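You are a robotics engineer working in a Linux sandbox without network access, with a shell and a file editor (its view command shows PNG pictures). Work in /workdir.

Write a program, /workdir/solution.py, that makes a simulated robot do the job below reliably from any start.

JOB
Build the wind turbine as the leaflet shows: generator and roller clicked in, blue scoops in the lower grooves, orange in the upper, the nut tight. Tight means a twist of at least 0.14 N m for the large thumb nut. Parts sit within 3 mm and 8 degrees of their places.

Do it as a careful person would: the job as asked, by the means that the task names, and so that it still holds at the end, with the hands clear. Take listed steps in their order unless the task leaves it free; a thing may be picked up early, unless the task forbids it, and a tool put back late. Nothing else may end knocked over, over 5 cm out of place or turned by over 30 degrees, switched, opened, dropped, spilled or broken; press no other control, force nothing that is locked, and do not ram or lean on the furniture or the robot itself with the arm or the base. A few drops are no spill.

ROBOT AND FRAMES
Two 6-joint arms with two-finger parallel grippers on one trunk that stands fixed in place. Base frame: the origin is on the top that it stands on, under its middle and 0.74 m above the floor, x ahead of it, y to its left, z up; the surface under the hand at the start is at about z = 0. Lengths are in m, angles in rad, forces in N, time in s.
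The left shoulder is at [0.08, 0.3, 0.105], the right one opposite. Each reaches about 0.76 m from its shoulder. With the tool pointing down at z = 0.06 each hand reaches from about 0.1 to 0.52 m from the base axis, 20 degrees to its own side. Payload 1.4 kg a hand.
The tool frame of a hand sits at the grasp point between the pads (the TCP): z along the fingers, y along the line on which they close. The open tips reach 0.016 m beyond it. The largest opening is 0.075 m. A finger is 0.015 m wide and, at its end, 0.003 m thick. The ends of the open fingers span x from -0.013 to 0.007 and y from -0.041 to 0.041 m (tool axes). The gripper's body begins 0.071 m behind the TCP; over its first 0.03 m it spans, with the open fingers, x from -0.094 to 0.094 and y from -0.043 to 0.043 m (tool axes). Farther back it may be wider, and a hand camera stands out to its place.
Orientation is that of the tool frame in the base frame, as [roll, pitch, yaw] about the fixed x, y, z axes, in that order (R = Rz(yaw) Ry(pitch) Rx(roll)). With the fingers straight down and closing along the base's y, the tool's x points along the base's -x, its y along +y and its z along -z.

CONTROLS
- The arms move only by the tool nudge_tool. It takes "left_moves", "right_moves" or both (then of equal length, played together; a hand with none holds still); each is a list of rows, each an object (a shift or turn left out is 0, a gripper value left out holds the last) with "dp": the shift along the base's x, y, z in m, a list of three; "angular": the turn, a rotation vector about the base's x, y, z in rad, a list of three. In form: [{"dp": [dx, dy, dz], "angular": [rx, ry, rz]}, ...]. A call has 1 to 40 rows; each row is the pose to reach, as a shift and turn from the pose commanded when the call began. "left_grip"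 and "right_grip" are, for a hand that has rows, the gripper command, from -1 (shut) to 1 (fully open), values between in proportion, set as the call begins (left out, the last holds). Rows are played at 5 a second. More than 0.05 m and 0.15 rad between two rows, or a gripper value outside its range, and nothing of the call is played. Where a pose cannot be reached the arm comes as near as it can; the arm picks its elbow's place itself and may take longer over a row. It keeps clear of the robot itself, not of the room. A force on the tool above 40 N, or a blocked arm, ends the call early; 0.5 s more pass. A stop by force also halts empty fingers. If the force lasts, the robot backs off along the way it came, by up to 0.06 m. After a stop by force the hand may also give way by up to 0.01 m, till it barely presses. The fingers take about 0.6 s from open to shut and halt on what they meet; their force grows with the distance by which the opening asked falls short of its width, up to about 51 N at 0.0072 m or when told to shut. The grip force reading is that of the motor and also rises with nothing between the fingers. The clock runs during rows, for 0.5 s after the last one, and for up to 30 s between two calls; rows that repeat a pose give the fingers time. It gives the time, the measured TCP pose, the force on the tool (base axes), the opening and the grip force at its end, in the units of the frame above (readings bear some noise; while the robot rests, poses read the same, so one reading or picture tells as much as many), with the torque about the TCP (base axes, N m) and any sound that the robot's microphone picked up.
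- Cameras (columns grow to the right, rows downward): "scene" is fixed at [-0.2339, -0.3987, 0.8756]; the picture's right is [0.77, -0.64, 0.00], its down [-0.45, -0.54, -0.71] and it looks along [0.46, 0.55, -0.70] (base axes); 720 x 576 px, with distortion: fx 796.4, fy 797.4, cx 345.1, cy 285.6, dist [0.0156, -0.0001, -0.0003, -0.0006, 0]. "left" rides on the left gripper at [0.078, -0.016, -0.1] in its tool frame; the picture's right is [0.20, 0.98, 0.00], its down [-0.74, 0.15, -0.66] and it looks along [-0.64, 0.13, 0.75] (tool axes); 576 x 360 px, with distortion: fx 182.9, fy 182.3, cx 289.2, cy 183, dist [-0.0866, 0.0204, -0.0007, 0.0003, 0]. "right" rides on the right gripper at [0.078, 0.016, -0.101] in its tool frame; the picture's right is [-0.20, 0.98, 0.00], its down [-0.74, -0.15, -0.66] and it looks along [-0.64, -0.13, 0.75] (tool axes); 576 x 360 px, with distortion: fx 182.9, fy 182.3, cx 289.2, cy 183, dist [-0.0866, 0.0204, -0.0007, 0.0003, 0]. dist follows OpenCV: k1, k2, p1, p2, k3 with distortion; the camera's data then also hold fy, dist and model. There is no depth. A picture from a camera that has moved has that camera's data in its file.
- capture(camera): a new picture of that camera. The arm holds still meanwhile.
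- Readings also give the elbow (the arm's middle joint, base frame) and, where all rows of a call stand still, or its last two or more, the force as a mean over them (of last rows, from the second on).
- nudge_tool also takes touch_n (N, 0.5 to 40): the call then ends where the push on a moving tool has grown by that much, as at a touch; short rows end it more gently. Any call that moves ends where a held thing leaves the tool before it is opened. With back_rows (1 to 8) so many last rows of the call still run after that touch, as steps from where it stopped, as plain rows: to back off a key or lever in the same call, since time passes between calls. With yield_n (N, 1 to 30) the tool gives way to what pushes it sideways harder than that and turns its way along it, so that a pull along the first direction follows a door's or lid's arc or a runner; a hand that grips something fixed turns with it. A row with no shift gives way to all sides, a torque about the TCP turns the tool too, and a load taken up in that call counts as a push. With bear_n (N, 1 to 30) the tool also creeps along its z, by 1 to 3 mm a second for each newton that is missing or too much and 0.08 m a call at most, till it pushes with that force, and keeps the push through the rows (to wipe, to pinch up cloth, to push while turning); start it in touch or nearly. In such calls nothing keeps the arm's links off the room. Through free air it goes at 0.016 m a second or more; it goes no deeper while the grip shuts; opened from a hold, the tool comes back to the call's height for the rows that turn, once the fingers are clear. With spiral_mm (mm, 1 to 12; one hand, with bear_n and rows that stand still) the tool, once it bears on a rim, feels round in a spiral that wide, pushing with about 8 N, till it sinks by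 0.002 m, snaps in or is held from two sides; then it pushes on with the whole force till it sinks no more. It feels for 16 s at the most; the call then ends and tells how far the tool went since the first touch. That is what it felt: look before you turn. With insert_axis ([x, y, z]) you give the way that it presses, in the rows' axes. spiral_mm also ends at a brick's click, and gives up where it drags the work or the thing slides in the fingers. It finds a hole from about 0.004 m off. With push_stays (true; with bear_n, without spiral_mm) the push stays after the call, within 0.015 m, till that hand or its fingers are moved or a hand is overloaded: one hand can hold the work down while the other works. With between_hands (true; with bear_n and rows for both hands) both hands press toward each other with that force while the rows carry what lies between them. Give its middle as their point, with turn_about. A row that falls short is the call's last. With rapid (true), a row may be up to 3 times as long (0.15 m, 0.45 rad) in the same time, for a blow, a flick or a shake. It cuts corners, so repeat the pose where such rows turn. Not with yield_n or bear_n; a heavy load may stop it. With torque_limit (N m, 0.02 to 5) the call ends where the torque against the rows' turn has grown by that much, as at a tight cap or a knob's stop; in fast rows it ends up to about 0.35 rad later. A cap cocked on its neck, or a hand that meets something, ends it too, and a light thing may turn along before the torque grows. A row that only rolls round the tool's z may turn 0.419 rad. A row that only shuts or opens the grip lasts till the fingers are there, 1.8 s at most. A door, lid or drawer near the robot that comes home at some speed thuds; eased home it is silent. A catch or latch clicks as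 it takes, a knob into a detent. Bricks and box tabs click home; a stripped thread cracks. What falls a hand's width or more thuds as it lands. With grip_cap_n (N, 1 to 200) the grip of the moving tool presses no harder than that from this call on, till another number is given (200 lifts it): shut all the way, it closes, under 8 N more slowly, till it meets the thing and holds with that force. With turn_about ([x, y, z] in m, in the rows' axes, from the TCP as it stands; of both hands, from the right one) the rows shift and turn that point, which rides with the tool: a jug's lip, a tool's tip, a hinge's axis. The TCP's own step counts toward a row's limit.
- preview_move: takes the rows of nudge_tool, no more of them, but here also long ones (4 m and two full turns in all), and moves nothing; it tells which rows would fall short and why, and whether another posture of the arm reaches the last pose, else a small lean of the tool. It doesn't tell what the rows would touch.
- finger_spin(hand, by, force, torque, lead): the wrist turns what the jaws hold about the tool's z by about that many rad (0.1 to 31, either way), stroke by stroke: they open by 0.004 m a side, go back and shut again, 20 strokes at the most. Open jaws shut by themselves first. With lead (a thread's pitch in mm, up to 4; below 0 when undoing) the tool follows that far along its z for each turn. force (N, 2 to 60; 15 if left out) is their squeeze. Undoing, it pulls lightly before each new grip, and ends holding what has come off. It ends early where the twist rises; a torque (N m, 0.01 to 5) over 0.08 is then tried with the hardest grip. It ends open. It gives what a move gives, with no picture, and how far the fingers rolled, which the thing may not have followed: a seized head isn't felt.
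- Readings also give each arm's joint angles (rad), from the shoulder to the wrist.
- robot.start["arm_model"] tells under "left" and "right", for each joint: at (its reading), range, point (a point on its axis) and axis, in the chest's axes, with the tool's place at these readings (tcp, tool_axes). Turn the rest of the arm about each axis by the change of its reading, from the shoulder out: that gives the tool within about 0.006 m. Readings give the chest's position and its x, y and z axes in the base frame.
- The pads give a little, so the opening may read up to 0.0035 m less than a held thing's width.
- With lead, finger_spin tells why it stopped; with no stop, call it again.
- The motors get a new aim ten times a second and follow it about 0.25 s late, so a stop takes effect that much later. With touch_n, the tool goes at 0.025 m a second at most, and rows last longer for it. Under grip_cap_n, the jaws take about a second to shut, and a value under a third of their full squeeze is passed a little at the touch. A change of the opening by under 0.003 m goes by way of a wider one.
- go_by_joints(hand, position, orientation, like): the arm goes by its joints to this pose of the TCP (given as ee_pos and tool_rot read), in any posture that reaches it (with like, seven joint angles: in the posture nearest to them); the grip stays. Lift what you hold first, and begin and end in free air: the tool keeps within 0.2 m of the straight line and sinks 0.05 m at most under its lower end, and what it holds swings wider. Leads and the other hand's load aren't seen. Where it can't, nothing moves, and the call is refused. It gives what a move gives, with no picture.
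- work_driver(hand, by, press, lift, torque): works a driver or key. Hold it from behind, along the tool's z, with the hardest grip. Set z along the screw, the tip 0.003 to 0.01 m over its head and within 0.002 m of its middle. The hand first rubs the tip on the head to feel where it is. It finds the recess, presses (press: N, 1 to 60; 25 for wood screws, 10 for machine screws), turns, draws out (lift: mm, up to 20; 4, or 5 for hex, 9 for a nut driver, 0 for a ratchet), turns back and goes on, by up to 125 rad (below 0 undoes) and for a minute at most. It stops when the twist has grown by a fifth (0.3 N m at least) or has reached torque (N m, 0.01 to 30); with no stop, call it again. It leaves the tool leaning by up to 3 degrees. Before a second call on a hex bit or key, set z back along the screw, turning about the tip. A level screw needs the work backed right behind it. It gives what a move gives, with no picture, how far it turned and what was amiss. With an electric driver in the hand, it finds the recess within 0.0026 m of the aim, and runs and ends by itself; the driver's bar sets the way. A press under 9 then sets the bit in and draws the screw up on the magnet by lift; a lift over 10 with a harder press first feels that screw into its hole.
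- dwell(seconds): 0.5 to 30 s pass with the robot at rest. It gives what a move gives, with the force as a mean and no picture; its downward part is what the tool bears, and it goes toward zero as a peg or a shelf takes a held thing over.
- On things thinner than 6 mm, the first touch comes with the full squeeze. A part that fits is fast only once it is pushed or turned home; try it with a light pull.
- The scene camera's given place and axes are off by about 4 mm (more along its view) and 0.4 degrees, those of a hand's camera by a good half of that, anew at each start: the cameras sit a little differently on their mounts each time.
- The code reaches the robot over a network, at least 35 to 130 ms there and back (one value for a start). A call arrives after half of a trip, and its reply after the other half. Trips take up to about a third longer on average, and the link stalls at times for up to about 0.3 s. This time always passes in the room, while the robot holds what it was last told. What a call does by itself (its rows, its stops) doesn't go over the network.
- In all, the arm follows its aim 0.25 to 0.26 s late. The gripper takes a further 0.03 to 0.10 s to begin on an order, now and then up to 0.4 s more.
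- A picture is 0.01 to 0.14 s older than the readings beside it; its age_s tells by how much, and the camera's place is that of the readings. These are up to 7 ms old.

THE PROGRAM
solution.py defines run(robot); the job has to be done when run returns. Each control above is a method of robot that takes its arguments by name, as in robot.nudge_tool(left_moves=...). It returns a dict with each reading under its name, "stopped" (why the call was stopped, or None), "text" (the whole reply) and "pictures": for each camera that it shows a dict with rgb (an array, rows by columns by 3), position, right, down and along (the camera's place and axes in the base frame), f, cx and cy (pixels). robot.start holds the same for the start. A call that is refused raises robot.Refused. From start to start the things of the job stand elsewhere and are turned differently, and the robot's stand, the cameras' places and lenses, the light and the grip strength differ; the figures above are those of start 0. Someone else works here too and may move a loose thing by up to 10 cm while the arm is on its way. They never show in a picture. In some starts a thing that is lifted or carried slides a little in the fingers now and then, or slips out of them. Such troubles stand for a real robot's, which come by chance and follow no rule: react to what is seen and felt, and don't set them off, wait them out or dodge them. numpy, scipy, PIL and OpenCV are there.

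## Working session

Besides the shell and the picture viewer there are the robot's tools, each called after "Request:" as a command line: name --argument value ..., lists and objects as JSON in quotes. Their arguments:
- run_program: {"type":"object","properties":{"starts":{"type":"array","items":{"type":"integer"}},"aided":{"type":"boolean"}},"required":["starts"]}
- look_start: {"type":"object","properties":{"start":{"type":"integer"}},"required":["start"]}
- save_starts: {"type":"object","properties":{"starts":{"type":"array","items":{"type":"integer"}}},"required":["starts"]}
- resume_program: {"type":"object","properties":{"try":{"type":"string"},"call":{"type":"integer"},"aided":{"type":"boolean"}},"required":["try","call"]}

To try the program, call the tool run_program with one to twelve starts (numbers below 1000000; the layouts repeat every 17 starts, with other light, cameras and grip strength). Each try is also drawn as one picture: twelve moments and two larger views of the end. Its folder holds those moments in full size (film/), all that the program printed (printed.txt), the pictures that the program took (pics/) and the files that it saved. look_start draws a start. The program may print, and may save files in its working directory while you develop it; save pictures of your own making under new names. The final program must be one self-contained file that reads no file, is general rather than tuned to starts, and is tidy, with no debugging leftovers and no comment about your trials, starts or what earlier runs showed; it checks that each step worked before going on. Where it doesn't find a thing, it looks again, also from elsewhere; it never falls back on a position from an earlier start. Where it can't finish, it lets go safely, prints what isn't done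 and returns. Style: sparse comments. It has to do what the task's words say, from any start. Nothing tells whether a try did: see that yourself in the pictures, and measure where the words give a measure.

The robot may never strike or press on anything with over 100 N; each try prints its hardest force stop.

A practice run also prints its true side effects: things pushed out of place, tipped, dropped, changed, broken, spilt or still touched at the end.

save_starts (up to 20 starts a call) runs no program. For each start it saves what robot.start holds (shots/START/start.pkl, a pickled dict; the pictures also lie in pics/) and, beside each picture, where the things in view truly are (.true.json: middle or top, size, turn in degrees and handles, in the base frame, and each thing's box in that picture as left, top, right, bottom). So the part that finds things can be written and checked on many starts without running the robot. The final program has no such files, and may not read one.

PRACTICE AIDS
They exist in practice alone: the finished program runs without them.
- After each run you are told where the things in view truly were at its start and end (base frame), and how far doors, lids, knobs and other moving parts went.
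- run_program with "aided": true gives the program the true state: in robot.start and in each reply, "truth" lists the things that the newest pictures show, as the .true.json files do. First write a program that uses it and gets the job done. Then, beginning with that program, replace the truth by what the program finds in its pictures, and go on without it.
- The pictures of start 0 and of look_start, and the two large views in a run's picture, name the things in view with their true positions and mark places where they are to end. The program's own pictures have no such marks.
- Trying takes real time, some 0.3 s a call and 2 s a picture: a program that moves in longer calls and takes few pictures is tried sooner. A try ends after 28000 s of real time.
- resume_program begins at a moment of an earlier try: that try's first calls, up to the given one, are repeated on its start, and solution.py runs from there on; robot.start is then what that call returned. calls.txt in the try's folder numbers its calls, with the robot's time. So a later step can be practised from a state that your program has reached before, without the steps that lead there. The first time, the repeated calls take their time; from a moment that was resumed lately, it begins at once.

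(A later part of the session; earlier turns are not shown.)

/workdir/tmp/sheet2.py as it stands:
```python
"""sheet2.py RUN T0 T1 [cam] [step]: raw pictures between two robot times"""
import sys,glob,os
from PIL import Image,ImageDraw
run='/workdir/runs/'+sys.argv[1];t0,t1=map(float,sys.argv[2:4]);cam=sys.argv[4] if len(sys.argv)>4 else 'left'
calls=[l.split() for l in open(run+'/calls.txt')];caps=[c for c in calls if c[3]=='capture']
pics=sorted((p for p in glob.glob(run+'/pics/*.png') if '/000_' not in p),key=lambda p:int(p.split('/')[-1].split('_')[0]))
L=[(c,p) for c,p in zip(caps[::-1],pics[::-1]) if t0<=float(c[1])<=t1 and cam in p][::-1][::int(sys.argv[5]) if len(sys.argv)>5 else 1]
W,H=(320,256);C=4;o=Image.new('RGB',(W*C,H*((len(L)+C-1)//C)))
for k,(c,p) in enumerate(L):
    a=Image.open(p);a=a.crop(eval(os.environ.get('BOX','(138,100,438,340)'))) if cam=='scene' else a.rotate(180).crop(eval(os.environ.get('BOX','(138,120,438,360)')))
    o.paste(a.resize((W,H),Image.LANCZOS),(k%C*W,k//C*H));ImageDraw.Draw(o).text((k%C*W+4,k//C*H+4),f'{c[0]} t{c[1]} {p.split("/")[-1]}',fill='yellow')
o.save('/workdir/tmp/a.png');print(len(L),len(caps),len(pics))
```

```bash
cd /workdir && cat dev/e_find.py dev/g_cell.py
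```

```text
from d_body import *


# ----------------------------------------------------------- finding parts

HUES = {'pine': (163, 210, 0.2), 'green': (135, 170, 0.35), 'blue': (230, 280, 0.33), 'orange': (41, 64, 0.45),
        'yellow': (64, 95, 0.45), 'red': (10, 42, 0.45), 'slate': (205, 295, 0.08)}
# Per kind: the paint that gives it away, that patch's height, a radius within it and radii beyond it (mm).
PATCHES = {'base': ('pine', 13, 40, 100), 'disc': ('green', 3, 45, 60), 'plate': ('white', 3, 47, 57),
           'wheel': ('yellow', 9, 19, 31), 'blue': ('blue', 26, 6, 44), 'orange': ('orange', 26, 6, 44),
           'generator': ('slate', 13, 10, 31), 'nut': ('black', 8, 11, 26), 'roller': ('red', 6, 4, 16),
           'bearing': ('seal', 8, 7.7, 10.4, 5.2)}
# Leans at which a part may come to rest after a fall (degrees).
FALLS = {'generator': (0, 30, 90, 115, 140), 'roller': (0, 90), 'bearing': (0,), 'wheel': (0, 20),
         'plate': (0, 15), 'blue': (0, 90, -90), 'orange': (0, 90, -90), 'disc': (0, 15), 'nut': (0, 90)}
CELL = 0.0015


def paint_map(view, paint):
    """How much each pixel looks like the paint; against the table, it stands out by about 1."""
    if paint == 'seal':
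        return np.log(np.maximum(view.image[..., 0], 0) + 6) / -0.175
    light, a, b = cv2.split(cv2.GaussianBlur(view.image, (0, 0), 0.7))
    light = np.maximum(light, 0) + 6
    saturation = np.hypot(a, b) / light
    if paint not in HUES:
        return np.log(light * (1 + saturation)) / -0.7 if paint == 'black' else np.log(light) / 0.22 - 4 * saturation
    low, high, least = HUES[paint]
    if paint == 'slate':
        saturation = np.minimum(saturation, 0.5 - saturation)
    hue = np.degrees(np.arctan2(b, a)) % 360
    return np.clip(np.minimum(hue - low, high - hue) / 4 + 0.5, 0, 1) * np.clip(saturation / least - 0.5, 0, 1)


def table_grid(low, high, z):
    x, y = np.meshgrid(np.arange(low[0], high[0], CELL), np.arange(low[1], high[1], CELL), indexing='ij')
    return np.stack([x, y, np.full_like(x, z)], -1)


def in_sight(view, scene, points):
    flat = points.reshape(-1, 3)
    sight = flat - view.node.world.p
    free = cast(scene, view.node.world.p, unit(sight))[0] > norm(sight)
    return (free & view.inside(view.project(flat))).reshape(points.shape[:-1])


def bare(view, scene, grid):
    """Where on a grid nothing known covers the picture."""
    coarse, eye = grid[2::4, 2::4], view.node.world.p
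    empty = np.isinf(cast(scene, eye, unit(coarse.reshape(-1, 3) - eye))[0]).reshape(coarse.shape[:2])
    return (cv2.resize(np.float32(empty), grid.shape[1::-1]) > 0.6) & view.inside(view.project(grid))


def patch_places(view, paints, kind, scene, low, high):
    """Places between two corners where a patch like the kind's shows, the likeliest first."""
    _, z, *radii = PATCHES[kind]
    beyond = max(radii)
    grid = table_grid(np.subtract(low, beyond * MM), np.add(high, beyond * MM), z * MM)
    values = np.where(bare(view, scene, grid), sample(paints, view.project(grid)), np.float32('nan'))
    score = np.zeros_like(values)
    for way in polar(np.arange(20) * np.pi / 10, MM / CELL)[:, :2]:
        inner, *outer = (np.roll(values, np.round(r * way).astype(int), (0, 1)) for r in radii)
        score += np.nan_to_num(np.clip(inner - np.max(outer, 0), -0.6, 0.6)) / 12
    score = cv2.GaussianBlur(score, (0, 0), 0.3 if kind == 'bearing' else 1)
    score *= np.all((grid[..., :2] >= low) & (grid[..., :2] <= high), axis=-1)
    while score.max() > 0.12:
        place = grid[np.unravel_index(score.argmax(), score.shape)]
        score[norm(grid - place) < max(0.6 * beyond, 12) * MM] = 0
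        yield place * (1, 1, 0)


def stencil(view, thing, margin):
    """A grid of pixels round the thing, with the thing's depth and its softened patch on it."""
    middle = thing.world(thing.shape.middle)
    reach = (thing.shape.size + margin) / view.scale(middle)
    steps = np.linspace(-reach, reach, 48)
    pixels = view.project(middle) + np.stack(np.meshgrid(steps, steps), -1)
    depth, paint = (x.reshape(48, 48) for x in cast([thing], view.node.world.p, view.rays(pixels)))
    patch = np.float32(paint == PAINT[PATCHES[thing.kind][0]])
    return pixels, depth, cv2.GaussianBlur(patch, (0, 0), max(24 / reach, 0.5))


def slide_into_place(view, paints, thing):
    """Shifts the thing on the table to where its patch matches best; gives the match."""
    pixels, _, patch = stencil(view, thing, 20 * MM)
    template = np.float32(1.15 * patch - cv2.GaussianBlur(patch, (0, 0), 2))
    match = cv2.filter2D(sample(paints, pixels) - 0.5, -1, template, borderType=cv2.BORDER_REPLICATE)[12:37, 12:37]
    row, column = np.unravel_index(match.argmax(), match.shape)
    middle, eye = thing.world(thing.shape.middle), view.node.world.p
    ray = view.rays(view.project(middle) + pixels[row + 12, column + 12] - pixels[24, 24])[0]
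    thing.state = thing.state.shifted(eye + ray * (middle - eye)[2] / ray[2] - middle)
    return match.max()


def likeness(view, paints, thing, scene):
    """How well the thing's patch shows where it should, from 0 to 1."""
    pixels, depth, patch = stencil(view, thing, 2 * MM)
    other = cast(scene, view.node.world.p, view.rays(pixels))[0].reshape(depth.shape)
    near = cv2.dilate(np.uint8(np.isfinite(depth)), np.ones((7, 7))) > 0
    shown = near & view.inside(pixels) & (depth <= other)
    least = {'black': 0.75, 'pine': 0.25}.get(PATCHES[thing.kind][0], 0.45)
    if patch[shown].sum() <= least * patch.sum() or patch[shown].std() < 0.1:
        return 0
    (own, shared), (_, seen) = np.cov(patch[shown], sample(paints, pixels)[shown])
    return np.clip(shared / own / 0.7, 0, 1) * max(shared, 0) / np.sqrt(own * seen + 1e-12)


def seal_likeness(view, paints, bearing, scene):
    """How much of the bearing's seal shows darker than the steel on both its sides, from 0 to 1."""
    _, z, *radii = PATCHES['bearing']
    points = bearing.world(polar(np.arange(24) * np.pi / 12, np.c_[radii], z) * MM)
    seal, *steel = sample(paints, view.project(points), cv2.INTER_CUBIC)
    return max(np.mean(np.clip(3 * (seal - np.max(steel, 0)), -1, 1) * in_sight(view, scene, points[0])), 0) ** 2


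def groove_pose(view, plate, scene):
    """The plate's pose, turned so that its grooves lie on the darkest lines."""
    arc = np.linspace(0.1, np.pi - 0.1, 14)
    lines = GROOVE.p + polar(arc, np.array([[17.0], [14.3], [19.7]]) * MM, GROOVE_DEPTH)
    poses = [plate.world @ upright((0, 0, 0), yaw) for yaw in np.arange(0, 360, 2) * DEG]
    points = np.array([pose(lines) for pose in poses])
    light = sample(view.image, view.project(points))[..., 0]
    darker = np.clip(light[:, 1:].min(1) - light[:, 0], -10, 30) * in_sight(view, scene, points[:, 0] + 2 * MM * UP)
    return poses[darker.sum(1).reshape(3, -1).sum(0).argmax()]


def has_fallen(part):
    return part.world.p[2] > 2 * MM or part.world.lean > 2 * DEG


def leeway(part, shift, turn):
    """Covariance of a loose part's pose; only one that has fallen may also lie higher or lean."""
    return doubt(shift, shift / 2, turn, turn) if has_fallen(part) else doubt(shift, yaw=turn)


def overlaps(thing, scene):
    if thing.kind == 'base':
        return False
    body = thing.shape.solids[0]
    foot = thing.world(polar(body.arc(MM), body.radius - MM, 2.7 * MM)) + 3 * MM * UP * has_fallen(thing)
    return foot[:, 2].min() < 0 or any(other.shape.solids[0].distance(other.world.local(foot)).min() < 0.5 * MM
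                                       for other in scene)


def settle(view, paints, thing, scene):
    """Fits the thing's outline to the view; gives the score of that match, from 0 to 1."""
    sighting = [(view, [thing], scene + [thing])]
    reach = np.clip(min(thing.shape.radius / 4, 5 * MM) / view.scale(thing.world.p), 2, 9)
    Belief().assume(thing, leeway(thing, 6, 15)).fit(sighting, (reach,))
    if thing.kind == 'plate':
        thing.state = groove_pose(view, thing, scene + [thing])
    found, count = matched(Belief().assume(thing, leeway(thing, 6, 15)).fit(sighting, (3, 2)))
    judge = seal_likeness if thing.kind == 'bearing' else likeness
    return 0 if overlaps(thing, scene) else judge(view, paints, thing, scene) * found / max(count, 10)


def standing_poses(kind, place):
    if kind in SCOOPS:
        return [upright(place - polar(yaw, 0.008), yaw) for yaw in np.arange(0, 360, 20) * DEG]
    return [upright(place, -np.pi / 2)]


def fallen_poses(kind, place, eye, base):
    """How a fallen part may lie, on the table or on the base, if it shows at this place."""
    slab = base.shape.solids[0]
    nearer = place + (eye - place) * slab.corners[:, 2].max() / eye[2]
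    spots = [place] + [nearer] * bool(slab.distance(base.world.local(nearer[None]))[0] < 0.01)
    return [resting(kind, spot, rot_z(yaw * DEG) @ rot_y(lean * DEG)) for spot in spots for lean in FALLS[kind]
            for yaw in range(0, 360 if lean or kind in SCOOPS else 1, 60 if 0 < lean < 45 else 24)]


def match_at(view, paints, kind, place, scene, base=None):
    """The best match (score, thing) for a thing that stands near a place or, if the base is given, has fallen there."""
    poses = fallen_poses(kind, place, view.node.world.p, base) if base else standing_poses(kind, place)
    tries = [Node(pose, None, kind) for pose in poses]
    if PATCHES[kind][0] in HUES:
        tries = sorted(tries, key=lambda thing: -slide_into_place(view, paints, thing))[:max(3, len(tries) // 6)]
    return max(((settle(view, paints, thing, scene), thing) for thing in tries), key=lambda match: match[0])


def misread(view, part, scene, base=None):
    """Whether a part of the scene matches the view clearly better when it is turned another way."""
    paints, scene = paint_map(view, PATCHES[part.kind][0]), [thing for thing in scene if thing is not part]
    own = settle(view, paints, Node(part.world, None, part.kind), scene)
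    score, other = match_at(view, paints, part.kind, part.world(skin(part.kind).mean(0)) * (1, 1, 0), scene, base)
    return score > max(own + 0.2, 0.75) and norm(other.world.minus(part.world)[3:]) > 10 * DEG


def find(view, kind, scene, low, high, base=None):
    """The best match (score, thing) for a thing between two corners that is not yet in the scene."""
    paints, best = paint_map(view, PATCHES[kind][0]), (0.0, None)
    places = patch_places(view, paints, kind, [thing for thing in scene if thing is not base], low, high)
    for place in itertools.islice(places, 3 if base else 8):
        best = max(best, match_at(view, paints, kind, place, scene, base), key=lambda match: match[0])
        if best[0] > 0.85:
            break
    return best
from f_arm import *


# ------------------------------------------------------------ the workplace

KIT = {'disc': 1, 'blue': 3, 'orange': 3, 'plate': 2, 'wheel': 1, 'generator': 1, 'nut': 1, 'roller': 1, 'bearing': 1}
# How far edges are sought from where they are expected, round by round (pixels).
NARROW, WIDE = (5, 3, 2), (10, 5, 3, 2)


class Cell:
    """What is known of the arms, the cameras and the things on the table."""

    def __init__(self, robot):
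        self.robot, self.belief = robot, Belief()
        self.scene_camera = Node(camera_pose(robot.start['pictures']['scene']))
        self.belief.assume(self.scene_camera, doubt(3.5, 4.5, 0.3, 0.3))
        self.arms = [Arm(self, hand) for hand in SIDE]
        self.fixtures, self.bounds = [Node(Pose(), None, 'trunk')], [Node(Pose(), None, 'trunk margin')]
        self.base, self.loose, self.lost, self.fitted, self.clicks = None, [], [], [], 0
        self.maybe_fallen = None

    def take(self, reply):
        for arm in self.arms:
            arm.read(reply)
        return self.listen(reply)

    def listen(self, reply):
        for line in reply['text'].splitlines():
            if line.startswith('heard'):
                self.clicks += line.count('snap') - line.count('pop')
        return reply

    def things(self):
        return [self.base] * bool(self.base) + self.fitted + self.loose + [arm.held for arm in self.arms if arm.held]

    def obstacles(self, arm=None):
        """All that stands on the table and, if an arm is given, the other arm."""
        others = [node for a in self.arms if arm not in (None, a) for node in (a.links, a.fittings, *a.fingers)]
        standing = [self.base] * bool(self.base) + self.fitted + self.loose
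        return self.fixtures + self.bounds + standing + [old for old in self.lost if self.missing(old.kind)] + others

    def scene(self, view):
        """All that may show in a view."""
        bodies = [node for arm in self.arms for node in (arm.links, arm.palm, *arm.fingers)]
        return self.fixtures + self.things() + bodies + [a.fittings for a in self.arms if a.camera is not view.node]

    def view(self, arm=None):
        name, camera = (arm.hand, arm.camera) if arm else ('scene', self.scene_camera)
        return View(self.listen(self.robot.capture(camera=name))['pictures'][name], camera)

    def sightings(self, views, things):
        return [(view, things, self.scene(view)) for view in views]

    def update(self, views, reaches=NARROW):
        """Brings the belief in line with the views; gives the outlines, and the things that are not where expected."""
        things, before = self.things(), self.belief.snapshot()
        outlines = self.belief.fit(self.sightings(views, things), reaches)
        odd = [thing for thing in things if not agrees(outlines, thing, 0.45)]
        if odd:
            self.belief.restore(before)
            outlines = self.belief.fit(self.sightings(views, [thing for thing in things if thing not in odd]), reaches)
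        for part in self.loose:
            self.belief.loosen(part, doubt(0.2, 0, 0, 2))
        return outlines, odd

    def look(self, *views, reaches=NARROW):
        """Updates the belief, gives up loose parts that have gone, and seeks the missing ones."""
        outlines, odd = self.update(views, reaches)
        for part in [part for part in self.loose if part in odd or not agrees(outlines, part, 0.85)]:
            if part in odd and not self.refit(part, views):
                self.lose(part)
            elif any(self.is_misread(part, view) for view in views):
                debug('misread', part.kind)
                self.lose(part)
        for view in views:
            self.seek(view)
        return odd

    def is_misread(self, part, view):
        base = self.base if part.kind == self.maybe_fallen else None
        return (base or part.kind in SCOOPS) and misread(view, part, self.scene(view), base)

    def refit(self, part, views):
        """Follows a loose part that has been nudged a little, if it shows there."""
        before = part.state
        outlines = Belief().assume(part, leeway(part, 4, 15)).fit(self.sightings(views, [part]), (6, 3, 2))
        self.belief.assume(part, leeway(part, 2, 8))
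        if not agrees(outlines, part, 0.65):
            part.state = before
        return part.state is not before

    def lose(self, part):
        """Gives up a part's place, but keeps clear of it till the part has been found again."""
        self.loose.remove(part)
        self.lost.append(part)

    def missing(self, kind):
        return KIT[kind] - sum(thing.kind == kind for thing in self.things())

    def seek(self, view):
        x, y, _ = self.base.world.p
        low, high = (-0.03, y - 0.46), (x + 0.36, y + 0.48)
        if view.node is not self.scene_camera:
            below = view.node.parent.world.p[:2]
            low, high = np.maximum(low, below - 0.3), np.minimum(high, below + 0.3)
        for kind in KIT:
            while self.missing(kind) and np.all(np.subtract(high, low) > 0.05):
                score, part = find(view, kind, self.scene(view), low, high)
                if kind == self.maybe_fallen and score < 0.85 and high[1] > y - 0.26:
                    # Among the other kit's parts, a fallen one can't be told apart.
                    rival = find(view, kind, self.scene(view), np.maximum(low, (-1, y - 0.31)), high, self.base)
                    score, part = (rival[0] - 0.15, rival[1]) if rival[0] - 0.15 > score else (score, part)
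                if not part or score < self.least_score(part):
                    break
                self.add_loose(part, view)

    def least_score(self, part):
        """A match has to be the better the deeper it lies among the parts of the other kit."""
        return np.interp(self.base.world.local(part.world.p)[0], (0.33, 0.45), (0.5, 0.8))

    def add_loose(self, part, view):
        self.belief.forget_all_but(self.things(), KIT)
        self.loose.append(part)
        self.lost = [old for old in self.lost if self.missing(old.kind) and norm(old.world.p - part.world.p) > 0.025]
        SHAPES['other kit'].solids[0].clearings.append(self.base.world.local(part.world.p)[:2])
        self.belief.assume(part, leeway(part, 10, 20)).fit([(view, [part], self.scene(view))], (2,))

    def find_base(self, view, least_score=0.35):
        score, base = find(view, 'base', self.scene(view), (0.1, -0.6), (0.65, 0.75))
        if score > least_score:
            self.base = base
            self.fixtures.append(Node(Pose(), base, 'leaflets'))
            self.bounds += [Node(Pose(), base, kind) for kind in ('wall', 'other kit')]
            self.belief.assume(base, doubt(10, yaw=5))
            self.look(self.view(), reaches=NARROW if view.node is self.scene_camera else WIDE)

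    def calibrate(self, arm, view):
        """The first match of a hand's view, which may be off by several degrees."""
        self.belief.fit([(view, arm.fingers, [arm.palm, *arm.fingers])], (6, 3, 2))
        before, results = self.belief.snapshot(), []
        for wrist in [(0, 0, 0), *itertools.product((-0.04, 0.04), repeat=3)]:
            guess = np.zeros(len(self.belief.cov))
            guess[self.belief.slots[arm.tool]][3:6] = wrist
            outlines = self.belief.fit([(view, self.things(), self.scene(view))], (20, 10, 5, 3), guess)
            found, count = matched(outlines)
            agreeing = sum(o.count >= 15 and o.found > 0.7 * o.count for o in outlines)
            results.append((found / max(count, 1) * (agreeing >= 2), self.belief.snapshot()))
            self.belief.restore(before)
            if results[-1][0] > 0.75:
                break
        share, best = max(results, key=lambda result: result[0])
        if share > 0.6:
            self.belief.restore(best)
            arm.calibrated = True

    def lookouts(self, arm):
        """Postures from which the hand's camera sees the table, those that face the base first."""
        facing = heading(self.base.world.p - arm_root(arm.hand))
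        for reach, height, tilt in ((0.2, 0.15, 0.1), (0.34, 0.15, 0.15), (0.27, 0.25, 0.45)):
            for turn in (0, -0.6, 0.6, -1.1, 1.1):
                posture = arm.posture(facing + turn * SIDE[arm.hand], reach, height, tilt, 0.4 * turn)
                margin = 0.02 if arm.calibrated else 0.04
                if arm.tool.room(posture) > 0.02 and arm.clearance([posture], self.obstacles(arm))[0] > margin:
                    yield posture

    def survey(self, arm, done):
        for posture in self.lookouts(arm):
            if done():
                return
            try:
                arm.go_to(posture)
            except Setback:
                continue
            self.look(self.view())
            view = self.view(arm)
            if not arm.calibrated:
                self.calibrate(arm, view)
            if arm.calibrated:
                self.look(view, reaches=WIDE)
                arm.surveys += 1

    def park(self, arm):
        if not arm.parked:
            places = ((1.2, 0.37), (1.2, 0.25), (0.9, 0.25), (0.6, 0.25), (0.3, 0.25), (0, 0.25))
            postures = [arm.posture(bearing * SIDE[arm.hand], reach, 0.2, 0.3) for bearing, reach in places]
            arm.go_to(postures[np.minimum(arm.clearance(postures, self.obstacles(arm)), 0.05).argmax()])
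            arm.parked = True

    def make_way_for(self, arm):
        self.park(self.arms[arm is self.arms[0]])

    def search(self, kind):
        """Looks round with one hand after the other till all parts of this kind are known."""
        if self.missing(kind):
            self.look(*[self.view(arm) for arm in self.arms if arm.calibrated and not arm.parked], self.view())
        for arm in self.arms:
            if self.missing(kind):
                self.make_way_for(arm)
                self.survey(arm, lambda: not self.missing(kind))
        if not any(part.kind == kind for part in self.loose):
            raise Unseen(f'no {kind} is in sight')

    def complete(self):
        return not any(self.missing(kind) for kind in KIT)

    def views_from_above(self):
        """Views for finding the base, with the arms in one high posture after another."""
        left, right = self.arms
        yield self.view()
        for arm, bearing, reach in ((right, -1.2, 0.37), (left, -0.5, 0.26), (left, 0.4, 0.26), (right, 0.5, 0.26)):
            arm.go_to(arm.posture(bearing, reach, 0.28, 0.6))
            yield self.view()
            yield self.view(arm)
        raise Unseen('the base is not in sight')

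    def explore(self):
        if not self.base:
            self.find_base(self.view(), 0.6)
        for arm in self.arms:
            arm.rise()
            arm.inch()
        views = self.views_from_above()
        while not self.base:
            self.find_base(next(views))
        self.arms.sort(key=lambda arm: norm(self.base.world.p - arm_root(arm.hand)))
        builder, helper = self.arms
        self.park(helper)
        self.look(self.view())
        self.survey(builder, lambda: builder.surveys >= 3 and self.complete())
```

```bash
cd /workdir && wc -l runs/073_start240/calls.txt && grep -n -c capture runs/073_start240/calls.txt; grep -n "grip_cap_n" runs/073_start240/calls.txt | cut -c1-200 | head -40
```

```text
793 runs/073_start240/calls.txt
170
```

View /workdir/runs/073_start240/film.png

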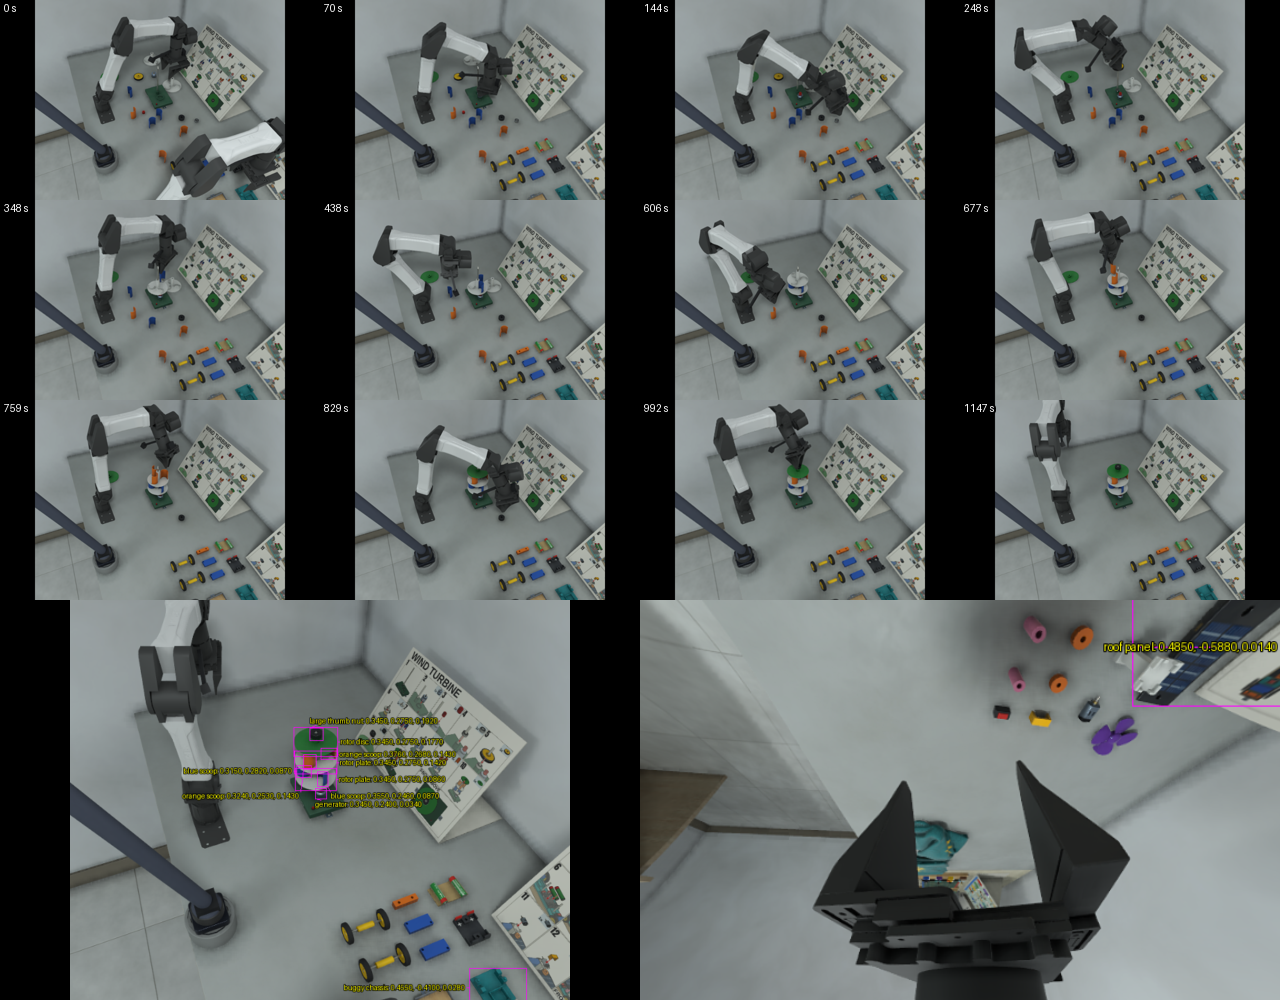

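```bash
cd /workdir && python3 tmp/sheet2.py 073_start240 325 470 left 1; sed -n 1,5p runs/073_start240/calls.txt
```

```text
21 170 170
1 0.1 s capture
2 1.2 s capture
3 10.0 s nudge_tool
4 10.9 s go_by_joints
5 12.9 s nudge_tool
```

View /workdir/tmp/a.png

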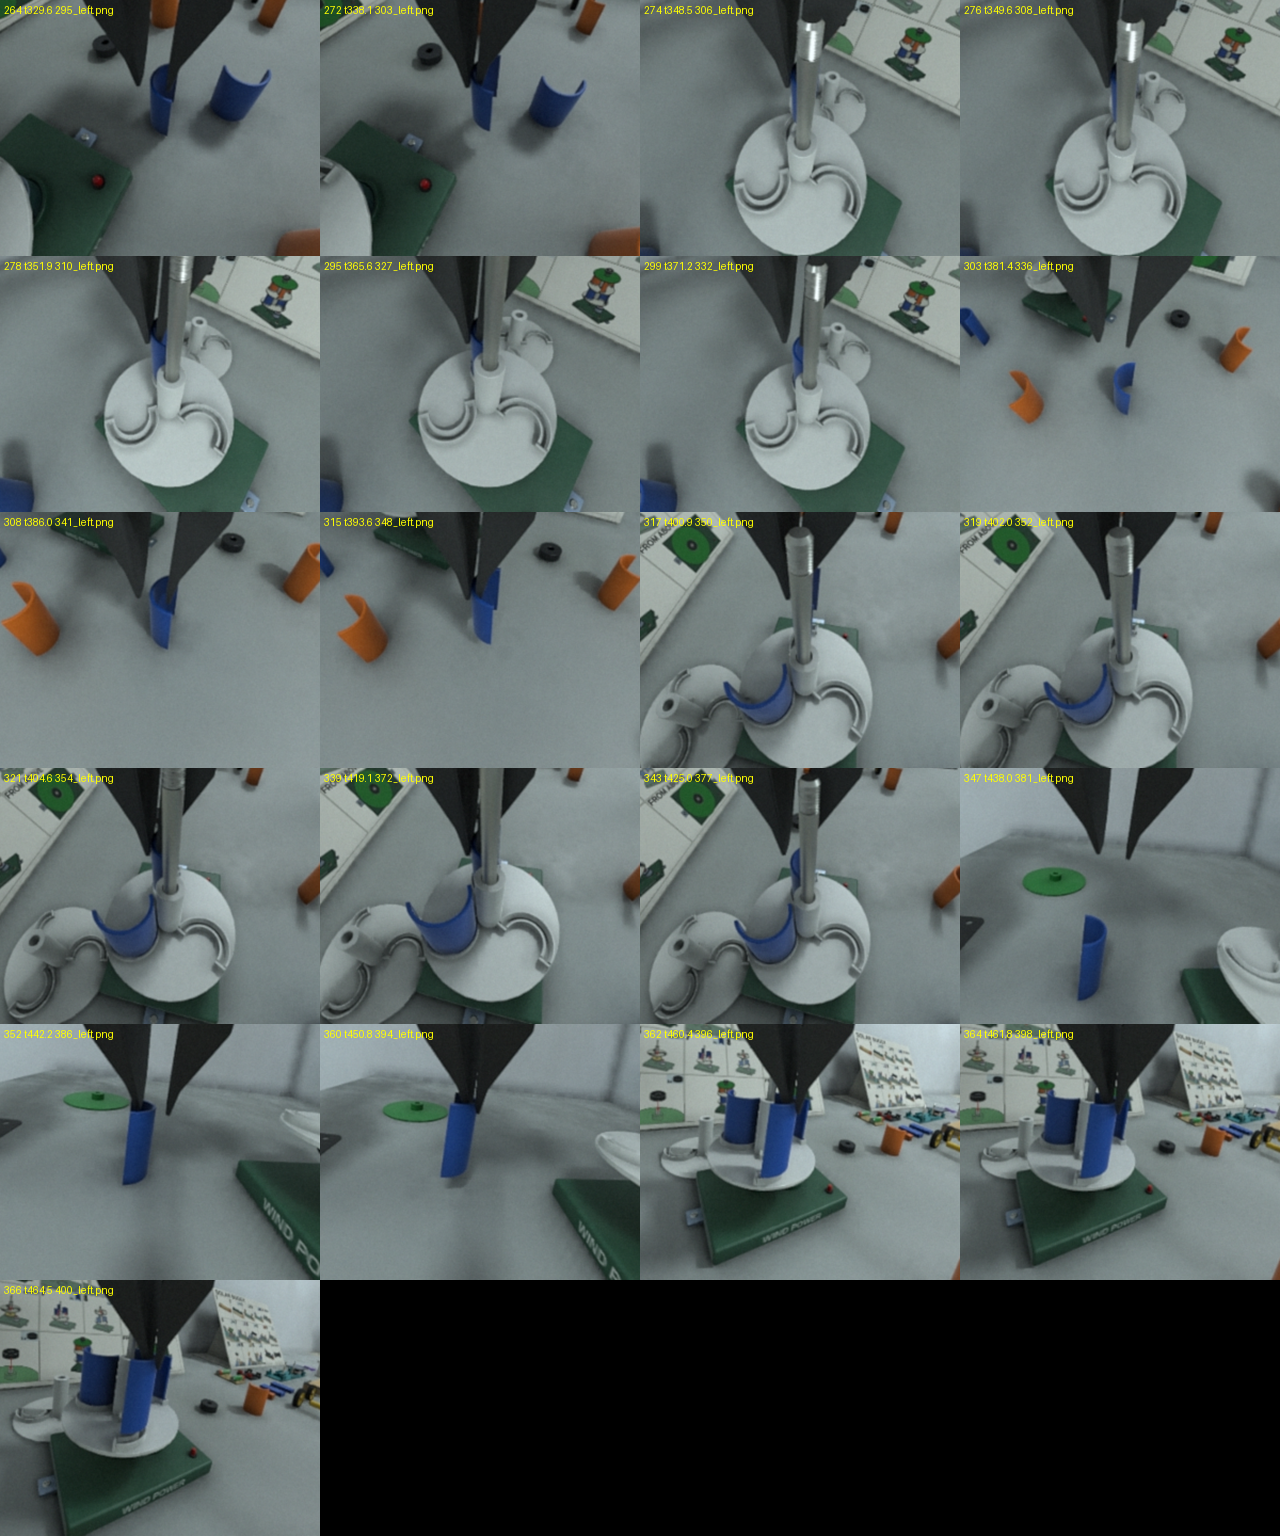

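```bash
cd /workdir && python3 tmp/sheet2.py 073_start240 463 580 left 1; awk '$2>460 && $2<500' runs/073_start240/calls.txt | tr '\n' ';'
```

```text
16 170 170
361 460.3 s nudge_tool;362 460.4 s capture;363 460.6 s capture;364 461.8 s capture;365 464.4 s nudge_tool;366 464.5 s capture;367 474.8 s nudge_tool;368 474.9 s capture;369 475.0 s capture;370 477.1 s nudge_tool;371 477.9 s go_by_joints;372 478.7 s go_by_joints;373 479.5 s go_by_joints;374 480.3 s go_by_joints;375 481.1 s go_by_joints;376 482.0 s go_by_joints;377 482.8 s go_by_joints;378 483.6 s go_by_joints;379 484.4 s go_by_joints;380 486.3 s nudge_tool;381 488.3 s nudge_tool;382 488.4 s capture;383 492.3 s nudge_tool;384 493.5 s nudge_tool;385 493.6 s capture;386 493.7 s capture;387 494.8 s preview_move;388 496.8 s nudge_tool;389 498.2 s nudge_tool;390 498.3 s capture;391 499.5 s go_by_joints;
```

View /workdir/tmp/a.png

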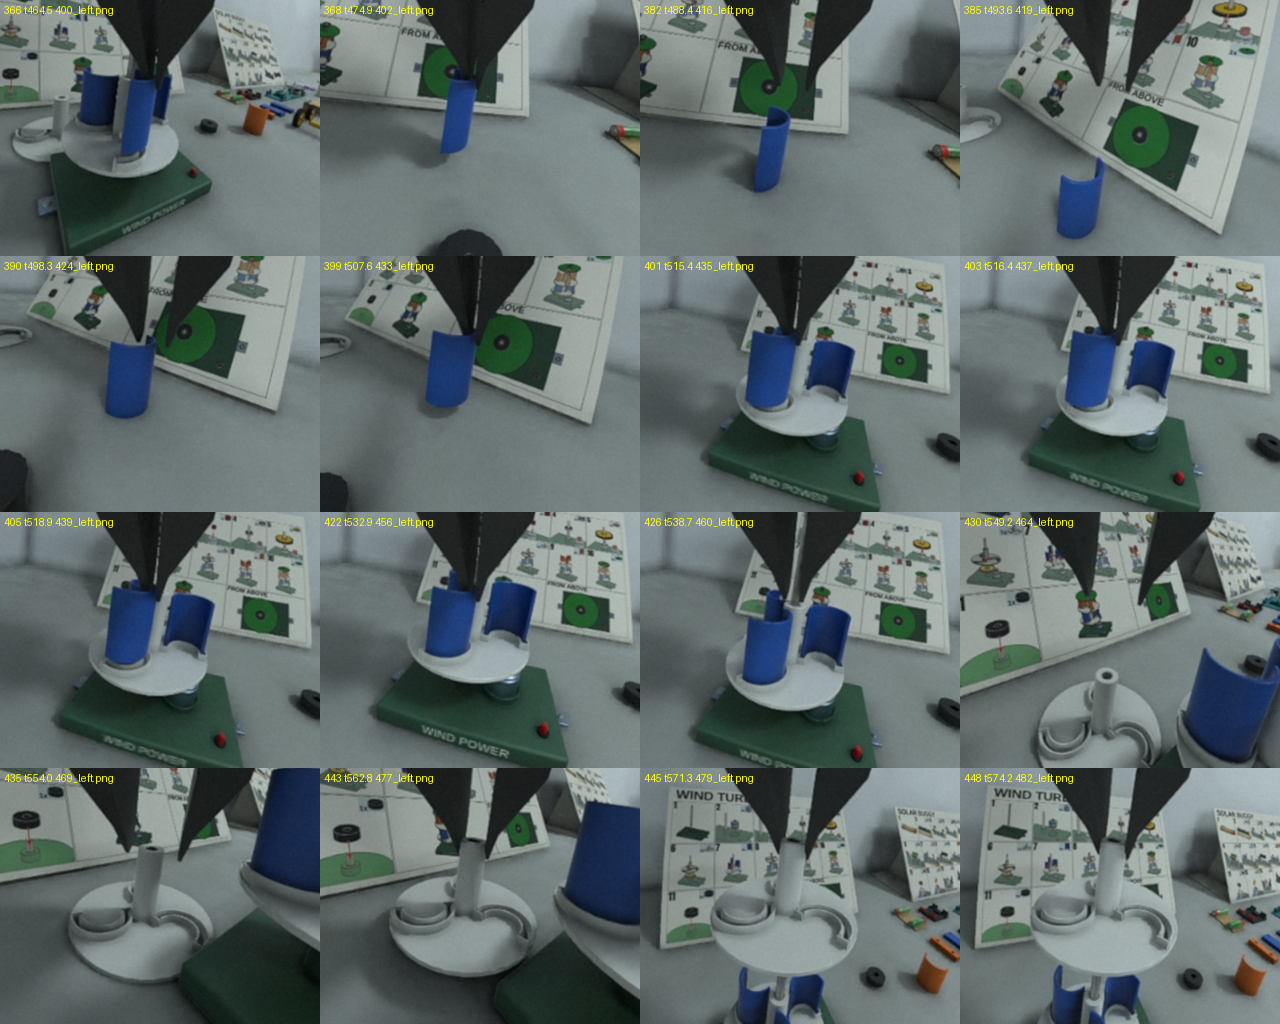

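```bash
cd /workdir && cmp solution.py tmp/built_073.py && echo same
```

```text
same
```

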